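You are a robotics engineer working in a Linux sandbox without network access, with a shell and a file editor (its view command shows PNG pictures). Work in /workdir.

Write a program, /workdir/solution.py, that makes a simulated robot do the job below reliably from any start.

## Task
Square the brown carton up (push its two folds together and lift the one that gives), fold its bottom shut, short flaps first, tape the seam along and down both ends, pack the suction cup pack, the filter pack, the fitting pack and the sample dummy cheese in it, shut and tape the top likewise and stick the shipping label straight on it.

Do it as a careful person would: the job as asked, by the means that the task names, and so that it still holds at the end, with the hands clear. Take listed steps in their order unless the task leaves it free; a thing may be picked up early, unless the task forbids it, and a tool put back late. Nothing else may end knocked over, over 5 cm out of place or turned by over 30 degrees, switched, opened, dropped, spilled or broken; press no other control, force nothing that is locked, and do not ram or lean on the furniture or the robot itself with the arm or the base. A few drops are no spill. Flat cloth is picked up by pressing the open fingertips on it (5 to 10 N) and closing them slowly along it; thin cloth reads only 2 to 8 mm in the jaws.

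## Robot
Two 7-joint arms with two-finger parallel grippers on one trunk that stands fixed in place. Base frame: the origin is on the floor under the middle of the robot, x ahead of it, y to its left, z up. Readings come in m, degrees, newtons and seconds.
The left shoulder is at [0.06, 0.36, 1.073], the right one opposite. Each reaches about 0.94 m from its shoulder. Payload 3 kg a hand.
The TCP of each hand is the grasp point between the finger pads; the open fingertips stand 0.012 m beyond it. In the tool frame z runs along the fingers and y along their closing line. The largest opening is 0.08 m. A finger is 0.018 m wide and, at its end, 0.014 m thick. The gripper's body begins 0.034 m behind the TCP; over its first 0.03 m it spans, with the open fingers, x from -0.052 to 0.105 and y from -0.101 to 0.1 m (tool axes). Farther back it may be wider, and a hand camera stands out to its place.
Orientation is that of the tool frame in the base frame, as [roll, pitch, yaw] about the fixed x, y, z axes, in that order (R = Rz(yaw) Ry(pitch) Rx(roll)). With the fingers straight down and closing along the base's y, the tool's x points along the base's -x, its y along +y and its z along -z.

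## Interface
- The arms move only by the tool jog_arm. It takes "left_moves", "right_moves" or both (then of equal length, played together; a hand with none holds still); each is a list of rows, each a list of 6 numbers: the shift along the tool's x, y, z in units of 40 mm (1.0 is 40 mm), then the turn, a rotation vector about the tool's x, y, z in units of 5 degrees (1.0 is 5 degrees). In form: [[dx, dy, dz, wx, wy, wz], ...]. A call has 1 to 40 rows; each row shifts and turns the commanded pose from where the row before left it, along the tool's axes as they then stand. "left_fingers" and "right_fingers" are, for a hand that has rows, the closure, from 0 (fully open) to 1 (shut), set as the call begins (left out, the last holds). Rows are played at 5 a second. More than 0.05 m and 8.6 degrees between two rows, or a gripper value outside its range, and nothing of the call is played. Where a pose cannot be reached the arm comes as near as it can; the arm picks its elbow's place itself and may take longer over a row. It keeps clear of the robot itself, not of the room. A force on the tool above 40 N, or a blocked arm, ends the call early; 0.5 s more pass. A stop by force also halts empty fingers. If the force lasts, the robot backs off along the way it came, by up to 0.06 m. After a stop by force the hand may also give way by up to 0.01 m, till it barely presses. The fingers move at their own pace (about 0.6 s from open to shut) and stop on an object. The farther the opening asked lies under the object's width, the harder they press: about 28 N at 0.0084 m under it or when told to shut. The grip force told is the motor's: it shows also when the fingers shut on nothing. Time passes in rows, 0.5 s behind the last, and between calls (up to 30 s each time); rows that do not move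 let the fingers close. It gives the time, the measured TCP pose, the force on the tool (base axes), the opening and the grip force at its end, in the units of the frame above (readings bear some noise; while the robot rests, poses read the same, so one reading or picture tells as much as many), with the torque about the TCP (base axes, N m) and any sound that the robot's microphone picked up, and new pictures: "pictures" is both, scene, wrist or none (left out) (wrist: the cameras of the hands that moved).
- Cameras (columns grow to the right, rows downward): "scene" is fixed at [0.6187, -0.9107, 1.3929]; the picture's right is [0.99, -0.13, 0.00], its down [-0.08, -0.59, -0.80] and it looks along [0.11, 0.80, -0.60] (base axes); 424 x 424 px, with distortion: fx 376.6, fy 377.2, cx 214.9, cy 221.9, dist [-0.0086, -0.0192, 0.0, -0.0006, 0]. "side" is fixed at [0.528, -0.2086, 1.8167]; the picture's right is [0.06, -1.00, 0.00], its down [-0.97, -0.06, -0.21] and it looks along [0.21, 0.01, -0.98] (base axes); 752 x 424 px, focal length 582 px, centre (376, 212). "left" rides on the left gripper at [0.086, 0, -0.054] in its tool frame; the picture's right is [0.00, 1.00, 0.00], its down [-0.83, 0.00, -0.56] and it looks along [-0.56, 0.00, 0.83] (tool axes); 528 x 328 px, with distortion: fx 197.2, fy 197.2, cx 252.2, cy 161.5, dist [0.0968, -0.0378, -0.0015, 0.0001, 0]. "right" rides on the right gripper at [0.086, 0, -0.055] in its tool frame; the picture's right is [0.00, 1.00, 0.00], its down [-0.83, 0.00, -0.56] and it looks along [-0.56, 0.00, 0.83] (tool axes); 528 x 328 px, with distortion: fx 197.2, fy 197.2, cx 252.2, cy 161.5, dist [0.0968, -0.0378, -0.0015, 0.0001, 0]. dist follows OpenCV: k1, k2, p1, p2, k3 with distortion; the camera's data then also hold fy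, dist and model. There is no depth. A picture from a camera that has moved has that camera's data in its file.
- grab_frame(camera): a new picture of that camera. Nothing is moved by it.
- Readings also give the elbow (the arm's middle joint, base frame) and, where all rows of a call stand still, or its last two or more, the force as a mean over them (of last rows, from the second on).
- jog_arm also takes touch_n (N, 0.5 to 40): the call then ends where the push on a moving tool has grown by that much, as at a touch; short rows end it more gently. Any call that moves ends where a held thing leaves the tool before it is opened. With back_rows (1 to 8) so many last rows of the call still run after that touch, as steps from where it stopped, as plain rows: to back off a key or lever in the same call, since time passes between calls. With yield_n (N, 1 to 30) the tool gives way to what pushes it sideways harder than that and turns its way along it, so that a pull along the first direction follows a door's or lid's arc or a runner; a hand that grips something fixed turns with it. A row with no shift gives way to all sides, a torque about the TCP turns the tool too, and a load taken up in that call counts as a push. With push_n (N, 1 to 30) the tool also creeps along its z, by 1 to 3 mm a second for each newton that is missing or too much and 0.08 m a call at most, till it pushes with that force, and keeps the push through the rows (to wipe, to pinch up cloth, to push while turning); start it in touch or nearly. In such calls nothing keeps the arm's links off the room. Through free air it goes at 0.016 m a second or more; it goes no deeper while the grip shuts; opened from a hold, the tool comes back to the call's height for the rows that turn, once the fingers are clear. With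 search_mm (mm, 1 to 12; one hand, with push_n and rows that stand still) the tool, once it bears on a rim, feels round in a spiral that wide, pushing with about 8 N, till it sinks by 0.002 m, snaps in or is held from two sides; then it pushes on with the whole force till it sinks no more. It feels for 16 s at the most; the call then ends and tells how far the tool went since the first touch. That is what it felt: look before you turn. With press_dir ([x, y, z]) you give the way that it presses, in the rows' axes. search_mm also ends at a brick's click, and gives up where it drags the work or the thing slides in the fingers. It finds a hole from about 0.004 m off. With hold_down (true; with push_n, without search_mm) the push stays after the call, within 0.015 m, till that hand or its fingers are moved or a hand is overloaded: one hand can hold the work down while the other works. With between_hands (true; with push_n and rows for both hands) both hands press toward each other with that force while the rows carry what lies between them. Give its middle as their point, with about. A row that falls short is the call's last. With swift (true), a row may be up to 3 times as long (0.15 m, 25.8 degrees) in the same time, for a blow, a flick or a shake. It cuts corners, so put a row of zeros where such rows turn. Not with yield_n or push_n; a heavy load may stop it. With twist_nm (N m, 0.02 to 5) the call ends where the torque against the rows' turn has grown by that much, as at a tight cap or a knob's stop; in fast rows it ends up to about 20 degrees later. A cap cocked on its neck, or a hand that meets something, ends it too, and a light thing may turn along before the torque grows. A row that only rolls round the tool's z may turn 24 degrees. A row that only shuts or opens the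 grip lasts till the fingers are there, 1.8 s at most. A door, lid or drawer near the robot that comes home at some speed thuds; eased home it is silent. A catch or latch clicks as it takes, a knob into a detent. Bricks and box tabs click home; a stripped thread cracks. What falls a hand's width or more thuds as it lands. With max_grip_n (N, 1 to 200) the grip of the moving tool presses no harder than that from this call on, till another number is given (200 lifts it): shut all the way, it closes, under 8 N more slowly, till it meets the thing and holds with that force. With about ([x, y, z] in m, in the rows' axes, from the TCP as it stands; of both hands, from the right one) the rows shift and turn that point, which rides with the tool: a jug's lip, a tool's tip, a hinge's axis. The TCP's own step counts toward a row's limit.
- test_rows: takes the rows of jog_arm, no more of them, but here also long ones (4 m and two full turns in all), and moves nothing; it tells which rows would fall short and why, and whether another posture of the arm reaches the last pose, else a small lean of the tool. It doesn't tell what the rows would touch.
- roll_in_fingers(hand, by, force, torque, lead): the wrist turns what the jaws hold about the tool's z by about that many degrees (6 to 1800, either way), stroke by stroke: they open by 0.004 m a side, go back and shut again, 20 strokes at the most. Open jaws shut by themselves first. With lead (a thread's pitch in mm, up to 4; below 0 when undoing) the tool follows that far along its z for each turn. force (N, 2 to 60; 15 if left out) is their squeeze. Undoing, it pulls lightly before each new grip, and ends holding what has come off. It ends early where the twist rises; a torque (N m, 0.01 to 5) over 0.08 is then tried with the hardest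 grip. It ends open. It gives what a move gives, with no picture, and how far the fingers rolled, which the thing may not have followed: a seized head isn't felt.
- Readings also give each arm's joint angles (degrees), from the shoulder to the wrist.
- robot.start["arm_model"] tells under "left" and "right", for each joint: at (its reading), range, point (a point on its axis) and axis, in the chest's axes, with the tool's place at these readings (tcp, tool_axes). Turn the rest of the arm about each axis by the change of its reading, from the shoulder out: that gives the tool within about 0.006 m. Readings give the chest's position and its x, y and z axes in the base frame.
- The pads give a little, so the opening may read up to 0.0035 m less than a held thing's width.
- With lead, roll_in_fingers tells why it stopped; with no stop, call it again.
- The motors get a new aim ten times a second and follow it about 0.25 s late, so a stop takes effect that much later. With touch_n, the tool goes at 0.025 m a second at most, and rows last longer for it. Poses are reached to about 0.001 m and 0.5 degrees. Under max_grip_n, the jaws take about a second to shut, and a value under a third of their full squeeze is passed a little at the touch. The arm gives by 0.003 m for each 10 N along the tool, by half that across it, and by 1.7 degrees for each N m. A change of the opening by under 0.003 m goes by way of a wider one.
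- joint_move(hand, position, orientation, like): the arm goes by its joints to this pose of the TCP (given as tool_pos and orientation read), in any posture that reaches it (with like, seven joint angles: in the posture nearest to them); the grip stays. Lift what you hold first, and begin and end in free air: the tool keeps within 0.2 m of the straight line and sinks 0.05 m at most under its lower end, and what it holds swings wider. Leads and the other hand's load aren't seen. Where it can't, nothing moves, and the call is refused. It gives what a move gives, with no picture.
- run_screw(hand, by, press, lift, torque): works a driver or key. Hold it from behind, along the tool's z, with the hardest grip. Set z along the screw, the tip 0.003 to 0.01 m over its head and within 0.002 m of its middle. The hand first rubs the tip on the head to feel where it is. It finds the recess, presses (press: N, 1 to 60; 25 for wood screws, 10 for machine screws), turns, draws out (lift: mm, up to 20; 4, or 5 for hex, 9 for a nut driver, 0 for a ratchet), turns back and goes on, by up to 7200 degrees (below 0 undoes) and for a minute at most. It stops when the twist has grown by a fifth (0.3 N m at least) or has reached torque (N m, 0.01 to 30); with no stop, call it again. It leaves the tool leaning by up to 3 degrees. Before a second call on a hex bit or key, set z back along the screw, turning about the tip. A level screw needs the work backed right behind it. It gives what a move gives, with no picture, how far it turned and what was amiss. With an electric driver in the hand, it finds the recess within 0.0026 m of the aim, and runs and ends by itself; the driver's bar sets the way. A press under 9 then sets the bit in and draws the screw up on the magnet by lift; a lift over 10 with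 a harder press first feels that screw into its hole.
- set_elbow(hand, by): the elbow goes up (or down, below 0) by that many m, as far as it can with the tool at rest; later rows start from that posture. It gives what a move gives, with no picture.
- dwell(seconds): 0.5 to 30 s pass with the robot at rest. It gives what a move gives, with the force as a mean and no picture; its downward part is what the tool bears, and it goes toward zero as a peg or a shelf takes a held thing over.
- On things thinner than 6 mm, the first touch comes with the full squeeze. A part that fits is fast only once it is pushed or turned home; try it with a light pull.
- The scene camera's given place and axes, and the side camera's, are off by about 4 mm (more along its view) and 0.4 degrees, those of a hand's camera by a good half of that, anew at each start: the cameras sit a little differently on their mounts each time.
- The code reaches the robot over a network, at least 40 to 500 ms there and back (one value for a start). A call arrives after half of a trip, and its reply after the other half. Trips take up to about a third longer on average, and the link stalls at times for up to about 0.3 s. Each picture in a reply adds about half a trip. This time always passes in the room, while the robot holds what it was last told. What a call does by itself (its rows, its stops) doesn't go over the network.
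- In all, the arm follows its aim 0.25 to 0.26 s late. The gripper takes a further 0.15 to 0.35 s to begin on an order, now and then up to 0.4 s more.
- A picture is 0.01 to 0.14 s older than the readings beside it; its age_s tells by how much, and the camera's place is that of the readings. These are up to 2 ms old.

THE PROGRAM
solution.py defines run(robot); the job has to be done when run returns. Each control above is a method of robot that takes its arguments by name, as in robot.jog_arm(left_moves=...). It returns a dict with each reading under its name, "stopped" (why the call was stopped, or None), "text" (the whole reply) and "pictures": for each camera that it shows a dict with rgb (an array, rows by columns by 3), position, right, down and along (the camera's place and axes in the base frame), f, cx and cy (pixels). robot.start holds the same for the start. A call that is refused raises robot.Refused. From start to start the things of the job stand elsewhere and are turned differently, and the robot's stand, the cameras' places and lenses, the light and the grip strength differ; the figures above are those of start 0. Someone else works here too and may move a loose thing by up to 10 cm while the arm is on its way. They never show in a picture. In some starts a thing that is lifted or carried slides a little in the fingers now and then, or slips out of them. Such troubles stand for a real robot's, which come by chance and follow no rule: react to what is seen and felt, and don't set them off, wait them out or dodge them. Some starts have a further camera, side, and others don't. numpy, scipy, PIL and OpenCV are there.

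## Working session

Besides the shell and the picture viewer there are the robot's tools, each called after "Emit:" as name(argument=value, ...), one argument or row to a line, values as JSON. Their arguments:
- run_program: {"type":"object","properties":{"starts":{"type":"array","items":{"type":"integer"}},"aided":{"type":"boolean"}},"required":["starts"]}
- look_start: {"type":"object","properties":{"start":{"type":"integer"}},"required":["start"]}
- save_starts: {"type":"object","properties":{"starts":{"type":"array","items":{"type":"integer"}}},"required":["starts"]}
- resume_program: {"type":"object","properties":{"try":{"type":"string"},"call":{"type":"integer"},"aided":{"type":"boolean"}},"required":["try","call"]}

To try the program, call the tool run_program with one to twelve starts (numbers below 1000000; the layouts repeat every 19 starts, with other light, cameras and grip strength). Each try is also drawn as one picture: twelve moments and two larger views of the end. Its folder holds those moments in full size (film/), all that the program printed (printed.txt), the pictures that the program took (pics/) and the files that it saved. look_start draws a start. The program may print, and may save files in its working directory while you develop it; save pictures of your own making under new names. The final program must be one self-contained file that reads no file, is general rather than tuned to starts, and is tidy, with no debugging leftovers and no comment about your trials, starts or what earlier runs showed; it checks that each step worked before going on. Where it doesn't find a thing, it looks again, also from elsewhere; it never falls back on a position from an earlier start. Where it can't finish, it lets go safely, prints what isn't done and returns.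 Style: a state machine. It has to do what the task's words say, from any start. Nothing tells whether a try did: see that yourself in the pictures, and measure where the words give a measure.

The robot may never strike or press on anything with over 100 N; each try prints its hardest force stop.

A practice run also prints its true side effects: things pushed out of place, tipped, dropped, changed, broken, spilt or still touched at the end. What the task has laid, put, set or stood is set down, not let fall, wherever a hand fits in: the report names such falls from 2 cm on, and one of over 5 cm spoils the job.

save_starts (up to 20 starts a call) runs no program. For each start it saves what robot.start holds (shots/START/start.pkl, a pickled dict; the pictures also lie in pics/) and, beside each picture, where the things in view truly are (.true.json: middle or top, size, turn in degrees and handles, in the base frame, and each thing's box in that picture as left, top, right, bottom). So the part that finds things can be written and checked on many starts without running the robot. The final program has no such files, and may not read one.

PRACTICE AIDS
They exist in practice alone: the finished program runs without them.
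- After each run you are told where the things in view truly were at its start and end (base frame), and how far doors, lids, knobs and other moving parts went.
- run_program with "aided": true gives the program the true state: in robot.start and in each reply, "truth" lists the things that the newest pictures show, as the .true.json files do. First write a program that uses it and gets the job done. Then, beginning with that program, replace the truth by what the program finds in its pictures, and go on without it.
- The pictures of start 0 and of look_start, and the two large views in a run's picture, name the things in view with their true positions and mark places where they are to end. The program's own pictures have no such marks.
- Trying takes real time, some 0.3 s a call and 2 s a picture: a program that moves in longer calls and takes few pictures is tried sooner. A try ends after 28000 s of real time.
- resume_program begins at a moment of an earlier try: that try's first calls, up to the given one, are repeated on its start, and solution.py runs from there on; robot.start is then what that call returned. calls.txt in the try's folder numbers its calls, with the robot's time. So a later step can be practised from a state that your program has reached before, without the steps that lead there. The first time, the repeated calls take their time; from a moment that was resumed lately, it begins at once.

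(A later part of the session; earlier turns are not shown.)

```bash
cd /workdir && cat src/p6_job.py
```

```text
# ---------------------------------------------------------------- poses at the carton and with the tape gun
# A standing carton is a Place at the height of its long flaps' hinges, heading along its seam.

def resting(hand, beside=-0.2):
    """Where an idle hand waits while the other one works at y = beside."""
    out = max(0.18 if hand == "left" else 0.6, SIDE[hand] * beside + 0.38)
    return pointing(np.array([0.66, SIDE[hand] * out, 1.07]), X, 105)


def on_flap(hinge, inward, fold, r, way, dip, face=1):
    """Fingertips on a flap's outer (1) or inner (-1) face, r from its hinge, when it is folded in by fold."""
    normal = face * (Z * sin(fold) - inward * cos(fold))
    pose = pointing(hinge + r * (inward * sin(fold) + Z * cos(fold)), way, dip)
    return pose.shifted(normal * (0.002 + 0.009 * abs(normal @ pose.R[:, 0])))


def on_long_flap(box, hand, a, fold, r, dip, face=1):
    inward = -SIDE[hand] * box.across
    return on_flap(box.at(a, SIDE[hand] * 0.076), inward, fold, r, inward, dip, face)


def long_flap_way(box, hand):
    """The poses in which a hand folds its long flap in from outside."""
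    stages = [(-66, 0.056, 48), (-40, 0.056, 44), (-20, 0.056, 40), (0, 0.056, 38), (20, 0.053, 38),
              (40, 0.052, 38), (60, 0.05, 38), (75, 0.05, 38), (90, 0.05, 38)]
    return [on_long_flap(box, hand, 0.02 if hand == "left" else 0.04, *stage) for stage in stages]


def on_short_flap(box, hand, fold, r, dip):
    """The left hand works on the near short flap and the right one on the far one."""
    inward = SIDE[hand] * box.along
    return on_flap(box.at(-SIDE[hand] * 0.103, 0, -0.004), inward, fold, r, box.along, dip)


def on_wall(box, hand, half, dip, roll=0.0):
    """Open fingertips on the middle of a long wall, the carton being rolled about the line between the hands."""
    middle, inward = box.at(0, 0, -0.047), -SIDE[hand] * box.across
    pose = pointing(middle - inward * (half + 0.009 * abs(sin(dip))), inward, dip)
    return pose.turned(rot(box.across, roll), middle)


def on_handle(middle, to_head, side, tilt):
    """The hand on the gun's handle, coming from that side of the gun and tilted toward its head."""
    return Pose(middle + 0.026 * to_head, frame(to_head * sin(tilt) - side * cos(tilt), -to_head))


def on_gun(roller, way, lean, tilt, length):
    """The hand that holds the gun's roller at this place, the gun leaning ahead in the way it is drawn."""
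    to_head, to_roll = -Z * cos(lean) - way * sin(lean), Z * sin(lean) - way * cos(lean)
    return on_handle(roller - length * to_head + 0.033 * to_roll, to_head, np.cross(to_head, to_roll), tilt)


# ---------------------------------------------------------------- the job

class Job:
    """The state machine. Each state does one step, checks it and returns the next state."""

    TABLE_GUESS = 0.74
    WIDTH = 0.153
    GUN_WEIGHT = 4.0
    LABEL_ASIDE = -0.03
    RIM = {False: 0.172, True: 0.098}
    # For each item: the end of the carton that it goes to, and how high its top then stands over the floor.
    BERTHS = ((1, 0.036), (-1, 0.04), (-1, 0.068), (1, 0.072))
    # After a setback in a state: the state to go on with, how often, and the hands that let go for it.
    RETRIES = {"survey": ("survey", 1, HANDS), "clear_room": ("clear_room", 6, HANDS),
               "lay_straight": ("lay_straight", 3, HANDS), "square_up": ("lay_straight", 3, HANDS),
               "true_up": ("true_up", 3, HANDS), "spread_flaps": ("see_again", 3, HANDS),
               "fold_short_flaps": ("see_again", 3, HANDS), "fold_left_flap": ("see_again", 3, HANDS),
               "fold_right_flap": ("fold_right_flap", 3, ["right"]), "hold_flaps": ("hold_flaps", 3, ["left"]),
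               "take_gun": ("take_gun", 5, ["right"]), "aim_gun": ("return_gun", 3, []),
               "tape_far_half": ("shift_hold", 2, []), "shift_hold": ("tape_near_half", 2, []),
               "tape_near_half": ("cut_tape", 2, []),
               "cut_tape": ("cut_tape", 4, []), "return_gun": ("return_gun", 4, []),
               "check_tape": ("hold_flaps", 2, HANDS), "turn_over": ("see_again", 2, HANDS),
               "pack": ("pack", 8, HANDS), "check_packed": ("pack", 4, HANDS), "take_label": ("take_label", 3, HANDS)}

    def __init__(self, robot):
        self.robot, self.arms = robot, Arms(robot)
        self.table, self.mount, self.wood = self.TABLE_GUESS, {}, {}
        self.cruise = 1.08
        self.site = self.spot = self.sheet_spot = self.lying = None
        self.box, self.skew, self.flaps, self.upright = None, 0.0, "up", False
        self.gun_home, self.gun_tilt, self.gun_length, self.roller_height = None, 0.0, 0.0, 0.0
        self.load = self.labeller = None
        self.tries, self.setbacks = Counter(), Counter()
        self.undone = ["square the carton up", "shut and tape its bottom", *("pack the " + i.name for i in ITEMS),
                       "shut and tape its top", "stick the label on"]

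    def run(self):
        state = self.survey
        while state:
            self.tries[state.__name__] += 1
            try:
                state = state()
            except (Setback, self.robot.Refused) as setback:
                print(f"{state.__name__}: {setback}")
                state = self.recover(state.__name__)
        print("Not done: " + "; ".join(self.undone) if self.undone else "The job is done.")

    def done(self, step):
        self.undone = [other for other in self.undone if other != step]

    # ------------------------------------------------------------ after a setback

    def recover(self, name):
        """Frees the hands and gives the state to go on with, or None to give up."""
        self.setbacks[name] += 1
        following, limit, hands = self.RETRIES.get(name, (None, 0, HANDS))
        go_on = self.setbacks[name] <= limit
        for hand in hands if go_on else reversed(HANDS):
            for step in (self.put_back, self.open_and_rise, self.stand_by):
                try:
                    self.arms.true_up(hand)
                    step(hand)
                except (Setback, self.robot.Refused) as setback:
                    print(f"while letting go: {setback}")
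        return getattr(self, following) if go_on else None

    def holds(self, hand):
        return bool(self.load) and self.load.hand == hand and self.arms.width(hand) > 0.6 * self.load.width

    def put_back(self, hand):
        """Sets down what the hand still holds: where it came from or, if it is the carton, straight below."""
        arms, pose = self.arms, self.arms.aim[hand]
        if self.holds(hand) and self.load.pose is None:
            arms.go(hand, pose.up(-0.05), touch_n=2.5, step=0.004)
        elif self.holds(hand):
            if norm((pose.p - self.load.pose.p)[:2]) > 0.02:
                arms.go(hand, arms.within_reach(hand, pose.up(0.1)))
                self.travel(**{hand: self.load.pose.up(0.04)})
            self.set_down(self.load)
        if self.load and self.load.hand == hand:
            self.load = None

    def open_and_rise(self, hand):
        arms, pose = self.arms, self.arms.aim[hand]
        arms.grip(hand, max(1 - (arms.width(hand) + 0.02) / OPENING, 0))
        if pose.p[2] < self.cruise:
            arms.go(hand, arms.within_reach(hand, pose.shifted(0.015 * Z - 0.04 * pose.R[:, 2])), step=0.015)

    def see_again(self):
        """Looks for the carton anew and takes the work on its flaps up where it broke off."""
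        self.see_box()
        return {"up": self.spread_flaps, "taped": self.turn_over}.get(self.flaps, self.fold_short_flaps)

    # ------------------------------------------------------------ moving about and looking

    def travel(self, lf=None, rf=None, **goals):
        """Takes hands up, across above everything on the table and down to these poses."""
        arms, ways = self.arms, {}
        for hand, goal in goals.items():
            over = [pose.at_height(max(pose.p[2], self.cruise)) for pose in (arms.aim[hand], goal)]
            ways[hand] = [arms.within_reach(hand, pose) for pose in over] + [goal]
        arms.move(**ways, lf=lf, rf=rf, step=0.046, turn=8.1)
        arms.true_up(*goals)

    def stand_by(self, *hands, beside=-0.2):
        """Takes idle hands aside, well clear of work at y = beside, and out of a wound posture."""
        arms, goals = self.arms, {}
        for hand in hands:
            here, rest = arms.aim[hand].p, resting(hand, beside)
            if here[2] < rest.p[2] - 0.01 or SIDE[hand] * (rest.p[1] - here[1]) > 0.02:
                goals[hand] = rest
        if goals:
            self.travel(**goals)
        for hand in hands:
            if arms.wound(hand):
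                arms.swing_to(hand, resting(hand, beside))

    def reach_in(self, force=6, **goals):
        """The last bit of an approach, which nothing may stop."""
        if self.arms.move(**goals, touch_n=force, step=0.005):
            raise Setback("a hand met something on its way in")

    def look(self, hand):
        """A picture from a hand's camera. The first one, with the fingers open, also calibrates it."""
        picture, tool = self.robot.grab_frame(camera=hand)["pictures"][hand], self.arms.pose(hand)
        if hand not in self.mount:
            self.mount[hand] = Shot(picture, tool).find_mount(Shot(self.robot.start["pictures"][hand], tool))
            self.wood[hand] = Shot(picture, tool).wood(self.table)
        return Shot(picture, tool, self.mount[hand]).balance(self.wood[hand])

    def look_from(self, hand, x, y, z=1.07, way=X):
        pose = self.arms.within_reach(hand, pointing(np.array([x, y, z]), way, 105))
        self.travel(**{hand: pose, hand[0] + "f": 0})
        return self.look(hand)

    def search(self, name, find, views, shots=()):
        """What find sees in these pictures, or else from one of these views (hand, x, y)."""
        found = find(shots) if shots else None
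        for hand, x, y in views:
            if found is None:
                self.stand_by(OTHER[hand], beside=y)
                found = find([self.look_from(hand, x, y)])
        if found is None:
            raise Setback(f"the {name} is not to be seen")
        return found

    def on_table(self, x, y):
        return np.array([x, y, self.table])

    def see_item(self, item, shots=()):
        return self.search(item.name, lambda s: item.pattern.find(s, self.on_table(0.72, 0.05), (0.22, 0.33)),
                           [("left", 0.66, 0.16), ("left", 0.74, 0.05), ("right", 0.7, -0.1), ("left", 0.6, 0.28),
                            ("right", 0.66, -0.35)], shots)

    def see_sheet(self, shots=()):
        return self.search("flat carton", lambda s: FLAT_CARTON.find(s, self.on_table(0.72, -0.3), (0.16, 0.2)),
                           [("right", 0.66, -0.28), ("right", 0.72, -0.36), ("right", 0.6, -0.2)], shots)

    def see_gun(self):
        """The right hand looks for the tape gun, first where it lay last. The left hand may be holding flaps."""
        views = [(*self.site.gun.at(0.05)[:2], self.table + 0.24), (0.66, -0.6), (0.72, -0.52), (0.68, -0.72)]
        for view in views:
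            gun = find_gun([self.look_from("right", *view)], self.on_table(0.78, -0.58), (0.22, 0.28))
            if gun:
                return gun
        raise Setback("the tape gun is not to be seen")

    def see_label(self, shots=()):
        return self.search("label", lambda s: LABEL.find(s, self.on_table(0.88, 0.05), (0.13, 0.25)),
                           [("left", 0.74, 0.1), ("right", 0.74, -0.1), ("left", 0.74, 0.22)], shots)

    def locate_box(self, shot):
        """Takes the standing carton's place from this picture, looking farther afield if it isn't plain nearby."""
        for reach, least in ((0.03 if self.flaps == "up" else 0.018, 0.46), (0.11, 0.4)):
            box, skew = find_box(shot, self.box, self.skew, self.flaps, reach)
            if box.score > least:
                self.box, self.skew = box, skew
                return True
        return False

    def see_box(self, way=X):
        """Looks down at the standing carton and gives the picture."""
        self.stand_by("left", beside=self.box.p[1])
        for aside, above in ((0.0, 0.17), (-0.05, 0.22)):
            shot = self.look_from("right", *self.box.at(0, aside, above), way)
            if self.locate_box(shot):
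                return shot
        raise Setback("the carton is not to be seen")

    # ------------------------------------------------------------ making room

    def survey(self):
        arms = self.arms
        arms.move(**{hand: arms.aim[hand].at_height(self.cruise) for hand in HANDS}, lf=0, rf=0)
        for hand in reversed(HANDS):
            arms.swing_to(hand, resting(hand))
        right, left = self.look("right"), self.look("left")
        middle = self.look_from("right", 0.66, -0.25)
        self.feel_table(self.see_sheet([middle]))
        items = {item: self.see_item(item, [left, middle]) for item in ITEMS}
        gun = self.search("tape gun", lambda shots: find_gun(shots, self.on_table(0.78, -0.6), (0.2, 0.24)),
                          [("right", 0.72, -0.52), ("right", 0.68, -0.72)], [right])
        self.site = Site(arms, self.table, [left, middle, right], items, self.see_sheet([middle]), gun,
                         self.see_label([left, middle]))
        self.spot, self.sheet_spot = self.site.work_spot(), self.site.squaring_spot()
        self.cruise = self.table + 0.2
        return self.clear_room

    def feel_table(self, sheet):
        """Finds the table's height by touching the flat carton."""
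        pose = pointing(sheet.at(0, 0, 0.013), sheet.across, 90)
        self.travel(right=self.arms.within_reach("right", pose.up(0.03)))
        if not self.arms.go("right", self.arms.aim["right"].up(-0.06), touch_n=3, step=0.005):
            raise Setback("the table is not to be felt")
        self.table = self.arms.pose("right").tip[2] - 0.013
        self.arms.go("right", self.arms.aim["right"].up(0.1))

    def clear_room(self):
        """Moves one item that is in the way of the carton, or that the carton would shut in."""
        site = self.site
        sweep = [block(place, (-0.19, 0.19), (-0.134, 0.134), 2) for place in site.slide_route(self.sheet_spot)[1:]]
        zone = site.work_zone(self.spot, self.sheet_spot) + sweep
        in_way = [item for item, place in site.items.items()
                  if min(solid.gap(footprint(place, *item.spans)).min() for solid in zone) < -0.004]
        shut_in = [item for item in ITEMS
                   if item not in in_way and self.tries[item.name] < 2 and site.shut_in(item, self.spot)]
        plans = (lambda item: site.carry(item, self.spot, zone + site.sheet(), site.sheet(), False),
                 lambda item: site.slide(item, site.sheet(), site.sheet(), item in in_way))
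        for plan in plans if self.tries["clear_room"] < 16 else ():
            for item in in_way + shut_in:
                move = plan(item)
                if move:
< truncated lines 288-574 >
        self.gun_tilt, self.gun_length = 41.0, 0.235
        grip = on_handle(gun.at(0, 0, 0.029), gun.along, Z, 22)
        self.travel_down("right", grip, 0.3)
        self.reach_in(right=grip)
        self.load = Grip("right", grip, 0.023)
        arms.grip("right", 1)
        self.check_grip()
        self.done("put the tape gun back")
        self.undone.append("put the tape gun back")
        arms.go("right", [grip.up(0.03)] + [grip.up(0.14)] * 5, step=0.012)
        arms.true_up("right")
        self.load = self.load._replace(pose=on_handle(self.gun_home.at(0, 0, 0.029), self.gun_home.along, Z, 28))
        self.check_grip()
        return self.return_gun if self.flaps == "taped" else self.aim_gun

    def roller(self, a, h, lean):
        """The right hand's pose with the gun's roller over the seam, a from its middle and h above the rim."""
        return on_gun(self.box.at(a, 0, h), -self.box.along, lean, self.gun_tilt, self.gun_length)

    def roller_touch(self, a, h, lean, force):
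        """Goes toward this place of the roller till it touches; tells how far short of it that was."""
        if not self.arms.go("right", self.roller(a, h, lean), touch_n=force, step=0.003):
            raise Setback("the tape gun's roller has missed the carton")
        return self.arms.pose("right").p - self.roller(a, h, lean).p

    def aim_gun(self):
        """Brings the roller in line with the seam, as the left hand's camera sees it, and against the far end."""
        arms, box, roller = self.arms, self.box, self.roller
        over = roller(0.06, 0.1, 12)
        lifted = arms.aim["right"].at_height(over.p[2] - 0.08)
        arms.go("right", [lifted, over.shifted(-0.12 * box.across), over, roller(0.135, 0.03, 12)], step=0.03, turn=6)
        for _ in range(4):
            aside = find_roller(self.look("left"), box.at(0.135, 0, 0.03), box.across)
            if aside is None or abs(aside) < 0.0025:
                break
            self.gun_tilt += np.degrees(aside / 0.209)
            arms.go("right", [roller(0.135, 0.03, 12)] * 2, turn=3)
        self.check_grip()
        if aside is None or abs(aside) > 0.005:
            raise Setback("the tape gun's roller is not to be seen over the seam")
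        arms.go("right", [roller(0.135, -0.05, 12)] * 2, step=0.015)
        arms.heard.clear()
        self.box = Place(box.at(self.roller_touch(0.102, -0.05, 12, 3) @ box.along - 0.0175), box.yaw)
        self.roller_height = 0.012
        return self.tape_far_half

    def roll(self, stations):
        """Rolls along the seam through these (place, lean), keeping the roller's push steady."""
        for a, lean in stations:
            self.arms.go("right", [self.roller(a, self.roller_height, lean)] * 4, step=0.008, turn=3)
            push = self.arms.force("right")[2] + self.GUN_WEIGHT
            self.roller_height += np.clip((push - 6.5) / 3500, -0.002, 0.002)

    def tape_runs(self):
        """Whether tape has been heard to unroll since it was last heard to snap."""
        return [sound for sound in self.arms.heard if sound in ("rip", "snap")][-1:] == ["rip"]

    def tape_far_half(self):
        """Draws the tape up the far end, round the edge and along the seam as far as the left hand allows."""
        way = [(0.1165, -0.05)] * 3 + [(0.1165, -0.006), (0.1185, 0.004), (0.117, 0.014), (0.108, 0.018), (0.099, 0.018)]
        self.arms.go("right", [self.roller(a, h, 12) for a, h in way], step=0.005)
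        self.gun_length += (self.roller_touch(0.099, 0.002, 12, 3)[2] - 0.0115) / cos(12)
        self.roll([(0.106, 12), (0.085, 12), (0.06, 12), (0.038, 12)])
        return self.shift_hold

    def shift_hold(self):
        """The left hand makes way for the gun and holds its flap from the side."""
        arms, box = self.arms, self.box
        beside = pointing(box.at(0, 0.058, 0.004), -box.across, 55)
        arms.true_up("left")
        lifted = arms.aim["left"].up(0.04)
        arms.go("left", [lifted, lifted.shifted(0.02 * Z + 0.12 * box.across - 0.03 * box.along),
                         beside.shifted(0.05 * (Z + box.across)), beside.up(0.008)])
        arms.press("left", 12, hold_down=True)
        return self.tape_near_half

    def tape_near_half(self):
        self.roll([(0.015, 18), (-0.015, 27), (-0.045, 37), (-0.07, 45), (-0.09, 52), (-0.103, 55)])
        return self.cut_tape

    def cut_tape(self):
        """Takes the tape round the near edge and down the near end, and tips the gun till its blade cuts."""
        arms, box, roller = self.arms, self.box, self.roller
        arc = [roller(-0.109 - 0.017 * sin(k), self.roller_height - 0.01 + 0.017 * cos(k), 55) for k in (20, 55, 90)]
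        if arms.go("right", arc + [roller(-0.127, -0.012, 55)], touch_n=12, step=0.005):
            self.roller_height += 0.004
            raise Setback("the tape gun has caught on the carton's edge")
        wall = -0.106 + self.roller_touch(-0.106, -0.012, 55, 2) @ box.along + 0.0018
        arms.go("right", [roller(wall, -0.012, 55)] * 2 + [roller(wall, -0.058, 55)], step=0.005)
        for lean in (48, 42, 39):
            if self.tape_runs():
                away = max(0.0265 * cos(lean) - 0.013 * sin(lean) - 0.012, 0)
                arms.go("right", [roller(wall - away, -0.058, lean)] * 2, step=0.006, turn=3, touch_n=12)
        arms.go("right", roller(wall - 0.028, -0.055, 43), step=0.01, turn=4)
        if self.tape_runs():
            arms.go("right", [roller(-0.145, 0.03, 50), roller(-0.112, 0.025, 55)], step=0.012)
            raise Setback("the tape was not heard to snap")
        self.flaps = "taped"
        arms.true_up("left")
        lifted = arms.aim["left"].shifted(0.06 * Z + 0.03 * box.across)
        arms.move(left=[lifted, lifted.shifted(0.06 * Z + 0.12 * box.across)],
                  right=[roller(-0.155, 0.0, 36), roller(-0.14, 0.06, 26)], step=0.025, turn=6)
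        return self.return_gun

    def return_gun(self):
        """Lays the tape gun down where it was found, and looks whether it lies there."""
        arms, home = self.arms, self.gun_home
        arms.true_up("right")
        if self.holds("right"):
            rest, way = self.load.pose, []
            if arms.aim["right"].p[1] > self.box.p[1] - 0.15:
                lifted = arms.within_reach("right", arms.aim["right"].at_height(self.roller(0, 0.07, 20).p[2]))
                way = [lifted, self.roller(0.0, 0.08, 12).shifted(-0.16 * Y)]
            arms.go("right", way + [rest.up(0.18), rest.up(0.07)], step=0.03, turn=6)
            arms.go("right", rest.up(-0.006), touch_n=10, step=0.005)
            if arms.pose("right").p[2] - rest.p[2] > 0.02:
                raise Setback("the tape gun doesn't come down on the table")
            arms.grip("right", 0.3)
            arms.go("right", arms.aim["right"].up(0.1), step=0.025)
        self.load, self.site.gun = None, home
        gun = self.site.gun = self.see_gun()
        astray = norm(gun.at(0.1) - home.at(0.1)) > 0.035 or abs(gun.yaw - home.yaw) > 20
        if not astray:
            self.done("put the tape gun back")
        if self.flaps != "taped" or astray and self.tries["take_gun"] < 8:
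            return self.take_gun
        return self.check_tape

    def check_tape(self):
        if tape_cover(self.see_box(), self.box) < 0.7:
            raise Setback("the seam doesn't show tape")
        self.done("shut and tape its top" if self.upright else "shut and tape its bottom")
        return self.take_label if self.upright else self.turn_over

    def turn_over(self):
        """Lifts the carton between both hands, turns it end over end and sets it on its taped bottom."""
        arms, box = self.arms, self.box

        def both(half, dip, roll=0.0, lift=0.0):
            return [on_wall(box, hand, half, dip, roll).up(lift) for hand in HANDS]

        left, right = both(0.097, 40)
        self.travel(left=left, right=right, lf=0, rf=0)
        if not arms.move(*both(0.07, 40), touch_n=5, step=0.004):
            raise Setback("the carton is not between the hands")
        spans = [SIDE[hand] * (arms.pose(hand).p - pose.p) @ box.across for hand, pose in zip(HANDS, both(0, 40))]
        half = np.mean(spans) - 0.0025
        if abs(half - 0.0765) > 0.005:
            raise Setback("the hands are not on the carton's walls")
        drop = self.RIM[False] - self.RIM[True] - 0.004
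        way = [both(half, 40)] * 2 + [both(half, 40 - 40 * f, 0, 0.1 * f) for f in np.linspace(0.1, 1, 10)]
        way += [both(half, 0, roll, 0.1) for roll in range(15, 181, 15)]
        way += [both(half, -32 * f, 180, 0.1 - (0.085 + drop) * f) for f in np.linspace(0.1, 1, 10)]
        arms.move(*zip(*way), step=0.02, turn=6)
        if (arms.force("left") - arms.force("right")) @ box.across < 2.5:
            raise Setback("the carton has slipped from between the hands")
        arms.move(*both(half, -32, 180, -drop - 0.012), touch_n=2, step=0.003)
        self.flaps, self.skew, self.upright = "up", 0.0, True
        arms.move(*([arms.aim[hand].shifted(SIDE[hand] * d * box.across) for d in (0.02, 0.04)] for hand in HANDS))
        self.cruise = self.table + 0.24
        self.box = Place(at_height(box.p, self.table + self.RIM[True]), box.yaw)
        self.stand_by(*HANDS)
        return self.see_again

    # ------------------------------------------------------------ packing

    def berth(self, item):
        """Where an item is to stand in the carton, heading for the nearer end."""
        end, top = self.BERTHS[ITEMS.index(item)]
        floor = at_height(self.box.at(end * 0.037), self.table + 0.008)
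        return Place(floor + (top - item.size[2]) * Z, self.box.yaw + 90 * (1 - end))

    def pack(self):
        """Brings the next item within the right hand's reach or, once it is, sets it into the carton."""
        arms, site, box = self.arms, self.site, self.box
        if not site.items:
            return self.fold_short_flaps
        if self.tries["pack"] > 30:
            raise Setback("packing makes no headway")
        item, solids = next(iter(site.items)), site.open_box(box)
        grip = site.packing_grip(item, box)
        if grip is None:
            move = site.carry(item, box, solids, solids, True) or site.slide(item, solids, solids)
            if move is None:
                site.items[item] = self.see_item(item)
                raise Setback(f"no hand can get at the {item.name}")
            self.shift_item(item, *move)
            return self.pack
        grip = self.hover(item, grip)
        if grip is None:
            return self.pack
        self.pick(grip)
        berth = self.berth(item)
        pose = pointing(berth.at(0, 0, item.size[2] - item.depth), berth.along, 90)
        self.travel(right=pose.at_height(box.p[2] + 0.125))
        self.check_grip()
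        arms.go("right", pose.at_height(box.p[2] + 0.085))
        stacked = berth.p[2] > self.table + 0.02
        arms.go("right", pose.up(-0.003), touch_n=16 if stacked else 24, step=0.005)
        if arms.pose("right").p[2] - pose.p[2] > (0.012 if stacked else 0.032):
            raise Setback(f"the {item.name} doesn't go down into the carton")
        arms.grip("right", 1 - (grip.width + 0.012) / OPENING)
        self.load = None
        arms.go("right", pose.at_height(box.p[2] + 0.1), step=0.025)
        return self.check_packed

    def check_packed(self):
        item = next(iter(self.site.items))
        berth = self.berth(item)
        shot = self.see_box(berth.along)
        if not item.pattern.find([shot], at_height(self.box.p, berth.p[2]), (0.085, 0.06)):
            raise Setback(f"the {item.name} is not to be seen in the carton")
        del self.site.items[item]
        self.done("pack the " + item.name)
        return self.pack

    # ------------------------------------------------------------ the label

    def take_label(self):
        arms, site = self.arms, self.site
        hand, moved = site.label_plan(self.box)
        if norm(moved.p - self.box.p) > 0.01:
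            self.push_aside(moved)
            return self.take_label
        old = site.label
        self.stand_by(OTHER[hand], beside=old.p[1])
        site.label = self.see_label([self.look_from(hand, old.p[0] - 0.06, old.p[1], self.table + 0.22)])
        if norm(site.label.p - old.p) > 0.02 and self.tries["take_label"] < 8:
            return self.take_label
        grip, way = site.label_grip(hand), site.label.along
        self.travel(**{hand: grip.shifted(-0.035 * way), hand[0] + "f": 0.5})
        self.reach_in(**{hand: grip}, force=4)
        arms.go(hand, [grip] * 6, 1)
        arms.go(hand, grip.shifted(0.07 * Z - 0.04 * way), step=0.006)
        self.labeller = hand
        return self.stick_label

    def push_aside(self, goal):
        self.stand_by("left", beside=goal.p[1])
        self.travel(right=on_wall(self.box, "right", 0.095, 45), rf=0)
        self.arms.go("right", on_wall(goal, "right", 0.075, 45), step=0.008)
        self.arms.go("right", on_wall(goal, "right", 0.1, 45))
        self.box = goal
        self.see_box()

    def stick_label(self):
        """One hand lays the label along the seam; the other presses its far end on, then the rest."""
        arms, box, hand = self.arms, self.box, self.labeller
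        presser = OTHER[hand]

        def dab(a, h):
            return pointing(box.at(a, self.LABEL_ASIDE, h), -box.along, 75)

        lay = Pose(box.at(-0.052, self.LABEL_ASIDE, 0.036), frame(box.along - Z, SIDE[hand] * box.across))
        self.stand_by(presser, beside=box.p[1])
        self.travel(**{hand: lay.up(0.03)})
        arms.go(hand, lay, step=0.008)
        self.look(hand)
        self.travel(**{presser: dab(0.075, 0.07), presser[0] + "f": 0})
        self.look(presser)
        arms.go(presser, dab(0.042, 0.025), 0.6, step=0.015)
        if not arms.go(presser, dab(0.042, -0.008), touch_n=6, step=0.004):
            raise Setback("the carton's top is not to be felt")
        arms.press(presser, 8, rows=5, hold_down=True)
        arms.grip(hand, 0.85)
        arms.go(hand, lay.shifted(-0.04 * box.along), step=0.005)
        arms.go(hand, lay.shifted(-0.05 * box.along + 0.03 * Z + 0.25 * SIDE[hand] * box.across))
        self.stand_by(hand, beside=box.p[1])
        arms.true_up(presser)
        for a in (0.042, 0, -0.04):
            arms.go(presser, [arms.aim[presser].at_height(box.p[2] + 0.04), dab(a, 0.014)], step=0.015)
            arms.go(presser, dab(a, -0.008), touch_n=8, step=0.003)
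        arms.go(presser, arms.aim[presser].up(0.03), step=0.01)
        return self.check_label

    def check_label(self):
        shot = self.see_box()
        self.stand_by(*HANDS, beside=self.box.p[1])
        label = STUCK_LABEL.find([shot], self.box.p, (0.08, 0.06))
        if not label or abs(label.yaw - self.box.yaw) > 6:
            raise Setback("the label is not to be seen straight on the carton")
        self.done("stick the label on")
        return None


def run(robot):
    Job(robot).run()
```

```bash
cd /workdir && sed -n 286,576p src/p6_job.py
```

```text
                move = plan(item)
                if move:
                    self.shift_item(item, *move)
                    return self.clear_room
        if in_way:
            raise Setback(f"the {in_way[0].name} can't be moved out of the way")
        return self.lay_straight

    def hover(self, item, grip):
        """Looks at an item from just above a grip. Gives the grip put right, or None if the item has moved."""
        hand, old = grip.hand, self.site.items[item]
        self.stand_by(OTHER[hand], beside=grip.pose.p[1])
        self.travel(**{hand: grip.pose.up(0.09), hand[0] + "f": 0})
        new = self.site.items[item] = item.pattern.find([self.look(hand)], old.p, (0.13, 0.13)) or self.see_item(item)
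        if norm(new.p - old.p) > 0.012 or abs(wrap(new.yaw - old.yaw, 180)) > 10:
            return None
        return grip.moved(old, new)

    def pick(self, grip):
        arms, hand = self.arms, grip.hand
        self.travel_down(hand, grip.pose, grip.closure)
        self.reach_in(**{hand: grip.pose})
        self.load = grip
        arms.grip(hand, 1)
        self.check_grip()
        arms.go(hand, grip.pose.up(0.06), step=0.015)
        self.check_grip()

    def travel_down(self, hand, pose, closure):
        self.arms.go(hand, [self.arms.within_reach(hand, pose.up(0.09)), pose.up(0.032)], closure, step=0.015)

    def check_grip(self):
        hand, _, width = self.load
        if not -0.006 < self.arms.width(hand) - width < 0.004:
            raise Setback(f"the {hand} hand's jaws read {self.arms.width(hand):.3f} m instead of {width:.3f} m")

    def set_down(self, grip):
        """Lowers the load till the table bears it, and lets go."""
        self.arms.go(grip.hand, grip.pose.up(-0.008), touch_n=3, step=0.004)
        self.arms.grip(grip.hand, grip.closure)
        self.load = None

    def shift_item(self, item, grip, goal):
        """Carries or slides an item to a new place and looks where it has come to lie."""
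        arms, hand = self.arms, grip.hand
        end = grip.moved(self.site.items[item], goal)
        self.stand_by(OTHER[hand], beside=end.pose.p[1])
        grip = self.hover(item, grip)
        if grip is None:
            return
        if grip.width:
            self.pick(grip)
            self.travel(**{hand: end.pose.up(0.016)})
            self.load = end
            self.check_grip()
            self.set_down(end)
        else:
            self.travel_down(hand, grip.pose.up(-0.02), grip.closure)
            if not arms.go(hand, grip.pose.up(-0.008), touch_n=2, step=0.004):
                raise Setback(f"the {item.name} is not to be felt")
            arms.press(hand, 5)
            arms.press(hand, 5, to=arms.aim[hand].shifted(goal.p - self.site.items[item].p), step=0.006)
        self.tries[item.name] += 1
        self.site.items[item] = goal
        arms.go(hand, arms.within_reach(hand, arms.aim[hand].up(0.09)), step=0.02)
        arms.grip(hand, 0)
        self.site.items[item] = item.pattern.find([self.look(hand)], goal.p, (0.13, 0.13)) or self.see_item(item)

    # ------------------------------------------------------------ squaring the carton up

    def lay_straight(self):
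        """Slides the flat carton under the fingertips to where both hands get at its folds."""
        arms, site, goal = self.arms, self.site, self.sheet_spot
        self.stand_by("left")
        sheet = site.carton = self.see_sheet([self.look_from("right", *site.carton.p[:2], self.table + 0.23)])
        if norm(sheet.p - goal.p) < 0.014 and abs(sheet.yaw - goal.yaw) < 3:
            return self.square_up
        if self.tries["lay_straight"] > 8:
            raise Setback("the flat carton doesn't come to lie straight")
        pose = pointing(sheet.at(0, 0, 0.013), sheet.across, 90)
        self.travel(right=pose.up(0.012))
        if not arms.go("right", pose.up(-0.008), touch_n=3, step=0.004):
            raise Setback("the flat carton is not to be felt")
        arms.press("right", 10)
        pose = arms.aim["right"]
        way = [pose.turned(rot(Z, 1.1 * (place.yaw - sheet.yaw)), sheet.p).shifted(place.p - sheet.p)
               for place in site.slide_route(goal)]
        arms.press("right", 10, to=way, step=0.01, turn=2.5)
        arms.go("right", arms.aim["right"].up(0.05))
        site.carton = goal
        return self.lay_straight

    def square_up(self):
        """Pushes the two folds together and lifts the right one, till the carton lies open on its front wall."""
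        arms, sheet = self.arms, self.site.carton
        u = sheet.along

        def axes(lean):
            return pointing(sheet.p, u, 90 - lean).R

        left, right = Pose(sheet.at(-0.196, 0, 0.015), axes(0)), Pose(sheet.at(0.202, 0, 0.017), axes(-20))
        self.travel(left=left.up(0.025), right=right.up(0.025), lf=0.4, rf=0.4)
        self.reach_in(left=left, right=right)
        arms.press("right", 9, rows=14, toward=-u)
        left, right = arms.pose("left"), arms.pose("right")
        if abs((right.p - left.p) @ u - 0.3805) > 0.008:
            raise Setback("the fingers are not at the carton's folds")
        fold = at_height(left.p + 0.0095 * u, self.table + 0.005)
        offsets = left.R.T @ (left.p - fold), right.R.T @ (right.p - fold - 0.36 * u)

        def both(shear, lift, left_lean, right_lean, shift):
            """The carton opened by shear, standing on its lowest fold with its front wall raised by lift."""
            low = fold + (0.21 + shift) * u
            ends = low + 0.21 * (Z * sin(lift) - u * cos(lift)), low + 0.15 * (u * cos(shear - lift) + Z * sin(shear - lift))
            squeeze = 0.0015 * unit(ends[1] - ends[0])
            return [Pose(end + side * squeeze + axes(lean) @ offset, axes(lean))
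                    for end, side, lean, offset in zip(ends, (1, -1), (left_lean, -right_lean), offsets)]

        opening = [(10, 0, 0, 20), (20, 0, 0, 16), (30, 0, 0, 12), (40, 2, 3, 10), (50, 10, 10, 10), (60, 18, 16, 12),
                   (75, 28, 22, 15), (90, 35, 28, 18), (105, 38, 34, 18), (118, 40, 40, 18)]
        easing = [(105, 38, 36, 15), (95, 30, 32, 12), (86, 21, 29, 12), (78, 13, 27, 12), (72, 7, 25, 12)]
        steps = [both(*row, 0.001 * max(row[0] - 40, 0)) for row in opening] + [both(*row, 0.078) for row in easing]
        for part in (steps[:5], steps[5:]):
            arms.move(*zip(*part), step=0.008, turn=3)
            if part[0] is steps[0] and (arms.force("right") - arms.force("left")) @ u < 3:
                raise Setback("the carton has slipped from between the hands")
        left, right = steps[-1]
        arms.move(left=left.shifted(-0.012 * u), right=right.shifted(0.025 * u), step=0.004)
        self.cruise = self.table + 0.25
        self.lying = Place(at_height(fold + 0.183 * u, self.table), sheet.yaw)
        return self.stand_up

    def stand_up(self):
        """Takes the opened carton by its upper bottom flap and stands it on its top flaps."""
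        arms, lying = self.arms, self.lying
        u, v = lying.along, lying.across
        grip = Pose(lying.at(0.002, -0.107, 0.138), rot(Z, -22) @ frame(v, -u))
        self.travel(right=resting("right"), left=grip.shifted(-0.05 * v), lf=0.3)
        self.reach_in(left=grip)
        self.load = Grip("left", None, 0.003)
        arms.grip("left", 1)
        self.check_card("left")
        end = self.spot.at(-0.034, 0.068)
        way = [grip.up(0.015)]
        for f in np.linspace(0.1, 1, 10):
            tip, turn = 90 * min(f / 0.7, 1), max(f - 0.3, 0) / 0.7
            middle = grip.p + f * (end - grip.p)
            height = self.table + 0.231 * sin(tip) + 0.137 * cos(tip) + 0.015
            way.append(Pose(at_height(middle, height), rot(Z, -turn * lying.yaw) @ rot(-u, tip) @ grip.R))
        arms.go("left", way, step=0.015, turn=4)
        self.check_card("left")
        arms.go("left", way[-1].up(-0.022), touch_n=2.5, step=0.003)
        arms.grip("left", 0.5)
        self.load = None
        arms.go("left", arms.aim["left"].shifted(-0.05 * arms.aim["left"].R[:, 2]))
        self.cruise = self.table + 0.31
        self.box, self.skew = Place(self.spot.at(0.015, 0, self.RIM[False]), 0.0), -27.0
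        return self.true_up

    def check_card(self, hand):
        if not 0.0015 < self.arms.width(hand) < 0.0065:
            raise Setback(f"the {hand} hand doesn't hold a flap")

    def true_up(self):
        """Pinches both long flaps and shears the standing carton till it stays square, at its spot."""
        arms, spot = self.arms, self.spot
        self.see_box()
        box, shear = self.box, self.skew
        if abs(shear) < 1.6 and norm((box.p - spot.p)[:2]) < 0.012 and abs(box.yaw) < 4:
            self.done("square the carton up")
            return self.spread_flaps
        if self.tries["true_up"] > 7:
            raise Setback("the carton doesn't stay square")

        def pinches(place, skew, lift=0.0):
            half = self.WIDTH / 2 * heading(place.yaw + 90 + skew)
            left = pointing(place.at(-0.076, 0, 0.05 + lift) + half, place.along, 66)
            return left, pointing(place.at(0.08, 0, 0.05 + lift) - half, -place.along, 92)

        def sheared(skew, lift=0.005):
            return pinches(Place(at_height(spot.p, box.p[2]) - self.WIDTH / 2 * max(sin(skew), 0) * X, 0.0), skew, lift)

        left, right = pinches(box, shear)
        self.travel(left=arms.within_reach("left", left.up(0.045)), right=right.up(0.045), lf=0.55, rf=0.55)
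        self.reach_in(left=left, right=right, force=3)
        arms.move(left=[left] * 4, right=[right] * 4, lf=1, rf=1)
        for hand in HANDS:
            self.check_card(hand)
        beyond = 44 if shear < -6 else np.clip(-4 * shear, -8, 12) if abs(shear) > 1.6 else 0
        arms.move(*zip(pinches(box, shear, 0.005), *map(sheared, np.linspace(shear, beyond, 9))), step=0.01, turn=3)
        arms.wait(12)
        arms.move(*zip(*map(sheared, np.linspace(beyond, 1, 7)), sheared(1, -0.001)), step=0.01, turn=3)
        arms.move(*([pose] * 4 for pose in sheared(1, -0.001)), lf=0.65, rf=0.65)
        arms.move(*(arms.within_reach(hand, pose) for hand, pose in zip(HANDS, sheared(1, 0.05))), step=0.015)
        self.box, self.skew = Place(at_height(spot.p, box.p[2]), 0.0), 0.0
        return self.true_up

    # ------------------------------------------------------------ shutting the flaps

    def spread_flaps(self):
        """Bends both long flaps outward, out of the way of the hands."""
        arms, box = self.arms, self.box
        stages = ((20, 60), (-10, 62), (-40, 66), (-65, 72), (-90, 80), (-112, 85))
        left, right = ([on_long_flap(box, hand, -0.015, fold, 0.058, dip, -1) for fold, dip in stages] for hand in HANDS)
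        self.travel(left=arms.within_reach("left", left[0].up(0.035)), right=right[0].up(0.035), lf=0.4, rf=0.4)
        self.reach_in(left=left[0], right=right[0], force=4)
        arms.move(left, right, step=0.01)
        if min(arms.force(hand)[2] for hand in HANDS) < 2:
            raise Setback("a long flap was missed")
        self.flaps = "spread"
        arms.move(left=arms.within_reach("left", left[-1].up(0.08)), right=right[-1].up(0.08), step=0.02)
        return self.pack if self.upright else self.fold_short_flaps

    def fold_short_flaps(self):
        """Folds both short flaps in, as far beyond level as there is room for, so that they stay down."""
        arms, box = self.arms, self.box
        stages = [(-15, 0.05, 20), (10, 0.05, 20), (35, 0.045, 20), (60, 0.04, 22), (85, 0.036, 28)]
        stages += [(103, 0.035, 35)] if self.upright else [(105, 0.033, 36), (118, 0.032, 42)]
        left = [on_short_flap(box, "left", *stage) for stage in stages]
        right = [on_short_flap(box, "right", fold, r, 90) for fold, r, _ in stages]
        before = left[0].shifted(-0.025 * box.along)
        aside = before.shifted(0.22 * box.across)
        arms.move(left=[aside.at_height(max(aside.p[2], self.table + 0.2)), aside, before],
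                  right=right[0].at_height(self.cruise), lf=0.3, rf=0.3)
        arms.go("right", right[0].up(0.035))
        arms.true_up(*HANDS)
        self.reach_in(left=left[0], right=right[0], force=4)
        self.flaps = "folding"
        arms.move(left, right, step=0.007, turn=4)
        arms.wait(8 if self.upright else 2)
        if min(arms.force(hand)[2] for hand in HANDS) < 1.5:
            raise Setback("a short flap was missed")
        arms.move(left=[*left[-2:2:-1], left[0]], right=[*right[-2:2:-1], right[0].up(0.03)], step=0.012)
        arms.move(left=[before, aside], right=right[0].at_height(self.cruise))
        return self.fold_left_flap

    def fold_left_flap(self):
        """The right hand holds both short flaps down while the left hand folds its long flap over them."""
        arms, box = self.arms, self.box
        way = long_flap_way(box, "left")
        holder = pointing(box.at(0, -0.045, -0.009), box.across, 90)
        self.travel(left=way[0].shifted(0.035 * box.across), right=holder.up(0.065), lf=0.7, rf=0)
        self.reach_in(right=holder, force=18)
        if arms.force("right")[2] < 1.5:
            raise Setback("the short flaps are not under the fingers")
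        self.fold_down("left", way)
        arms.go("right", holder.up(0.08))
        return self.fold_right_flap

    def fold_right_flap(self):
        arms, box = self.arms, self.box
        way, left = long_flap_way(box, "right"), long_flap_way(box, "left")
        beside = way[0].shifted(-0.035 * box.across)
        arms.go("right", [beside.up(0.08), beside], 0)
        self.fold_down("right", way)
        arms.go("left", [*left[-3:3:-1], left[4].up(0.06)], step=0.018)
        return self.hold_flaps

    def fold_down(self, hand, way):
        self.arms.go(hand, way[:5], 0.7, step=0.012)
        if self.arms.go(hand, way[5:], touch_n=16, step=0.005) or self.arms.force(hand)[2] < 2:
            raise Setback(f"the {hand} flap doesn't fold down")

    def hold_flaps(self):
        """The left hand holds both long flaps down at the near end, which frees the right hand."""
        arms, box = self.arms, self.box
        straddle = pointing(box.at(-0.082, 0, 0.006), box.along, 60)
        arms.go("left", straddle.up(0.085), 0.3, step=0.025)
        arms.go("left", straddle.up(0.004), step=0.016)
        arms.press("left", 15, rows=12, hold_down=True)
        if abs(arms.pose("left").tip[2] - box.p[2] - 0.006) > 0.005:
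            raise Setback("the long flaps don't go down level")
        self.flaps = "shut"
        view = pointing(box.at(0.04, 0, 0.14), box.across, 105)
        arms.go("right", [arms.aim["right"].shifted(0.05 * Z - 0.03 * box.across), view], 0)
        if not self.locate_box(self.look("right")):
            raise Setback("the shut carton is not to be seen")
        return self.take_gun

    # ------------------------------------------------------------ taping

    def take_gun(self):
        arms = self.arms
        for _ in range(4):
            old, gun = self.site.gun, self.see_gun()
            self.site.gun = gun
            if norm(gun.p - old.p) < 0.02:
                break
        self.gun_home = self.gun_home or gun
        self.gun_tilt, self.gun_length = 41.0, 0.235
        grip = on_handle(gun.at(0, 0, 0.029), gun.along, Z, 22)
```

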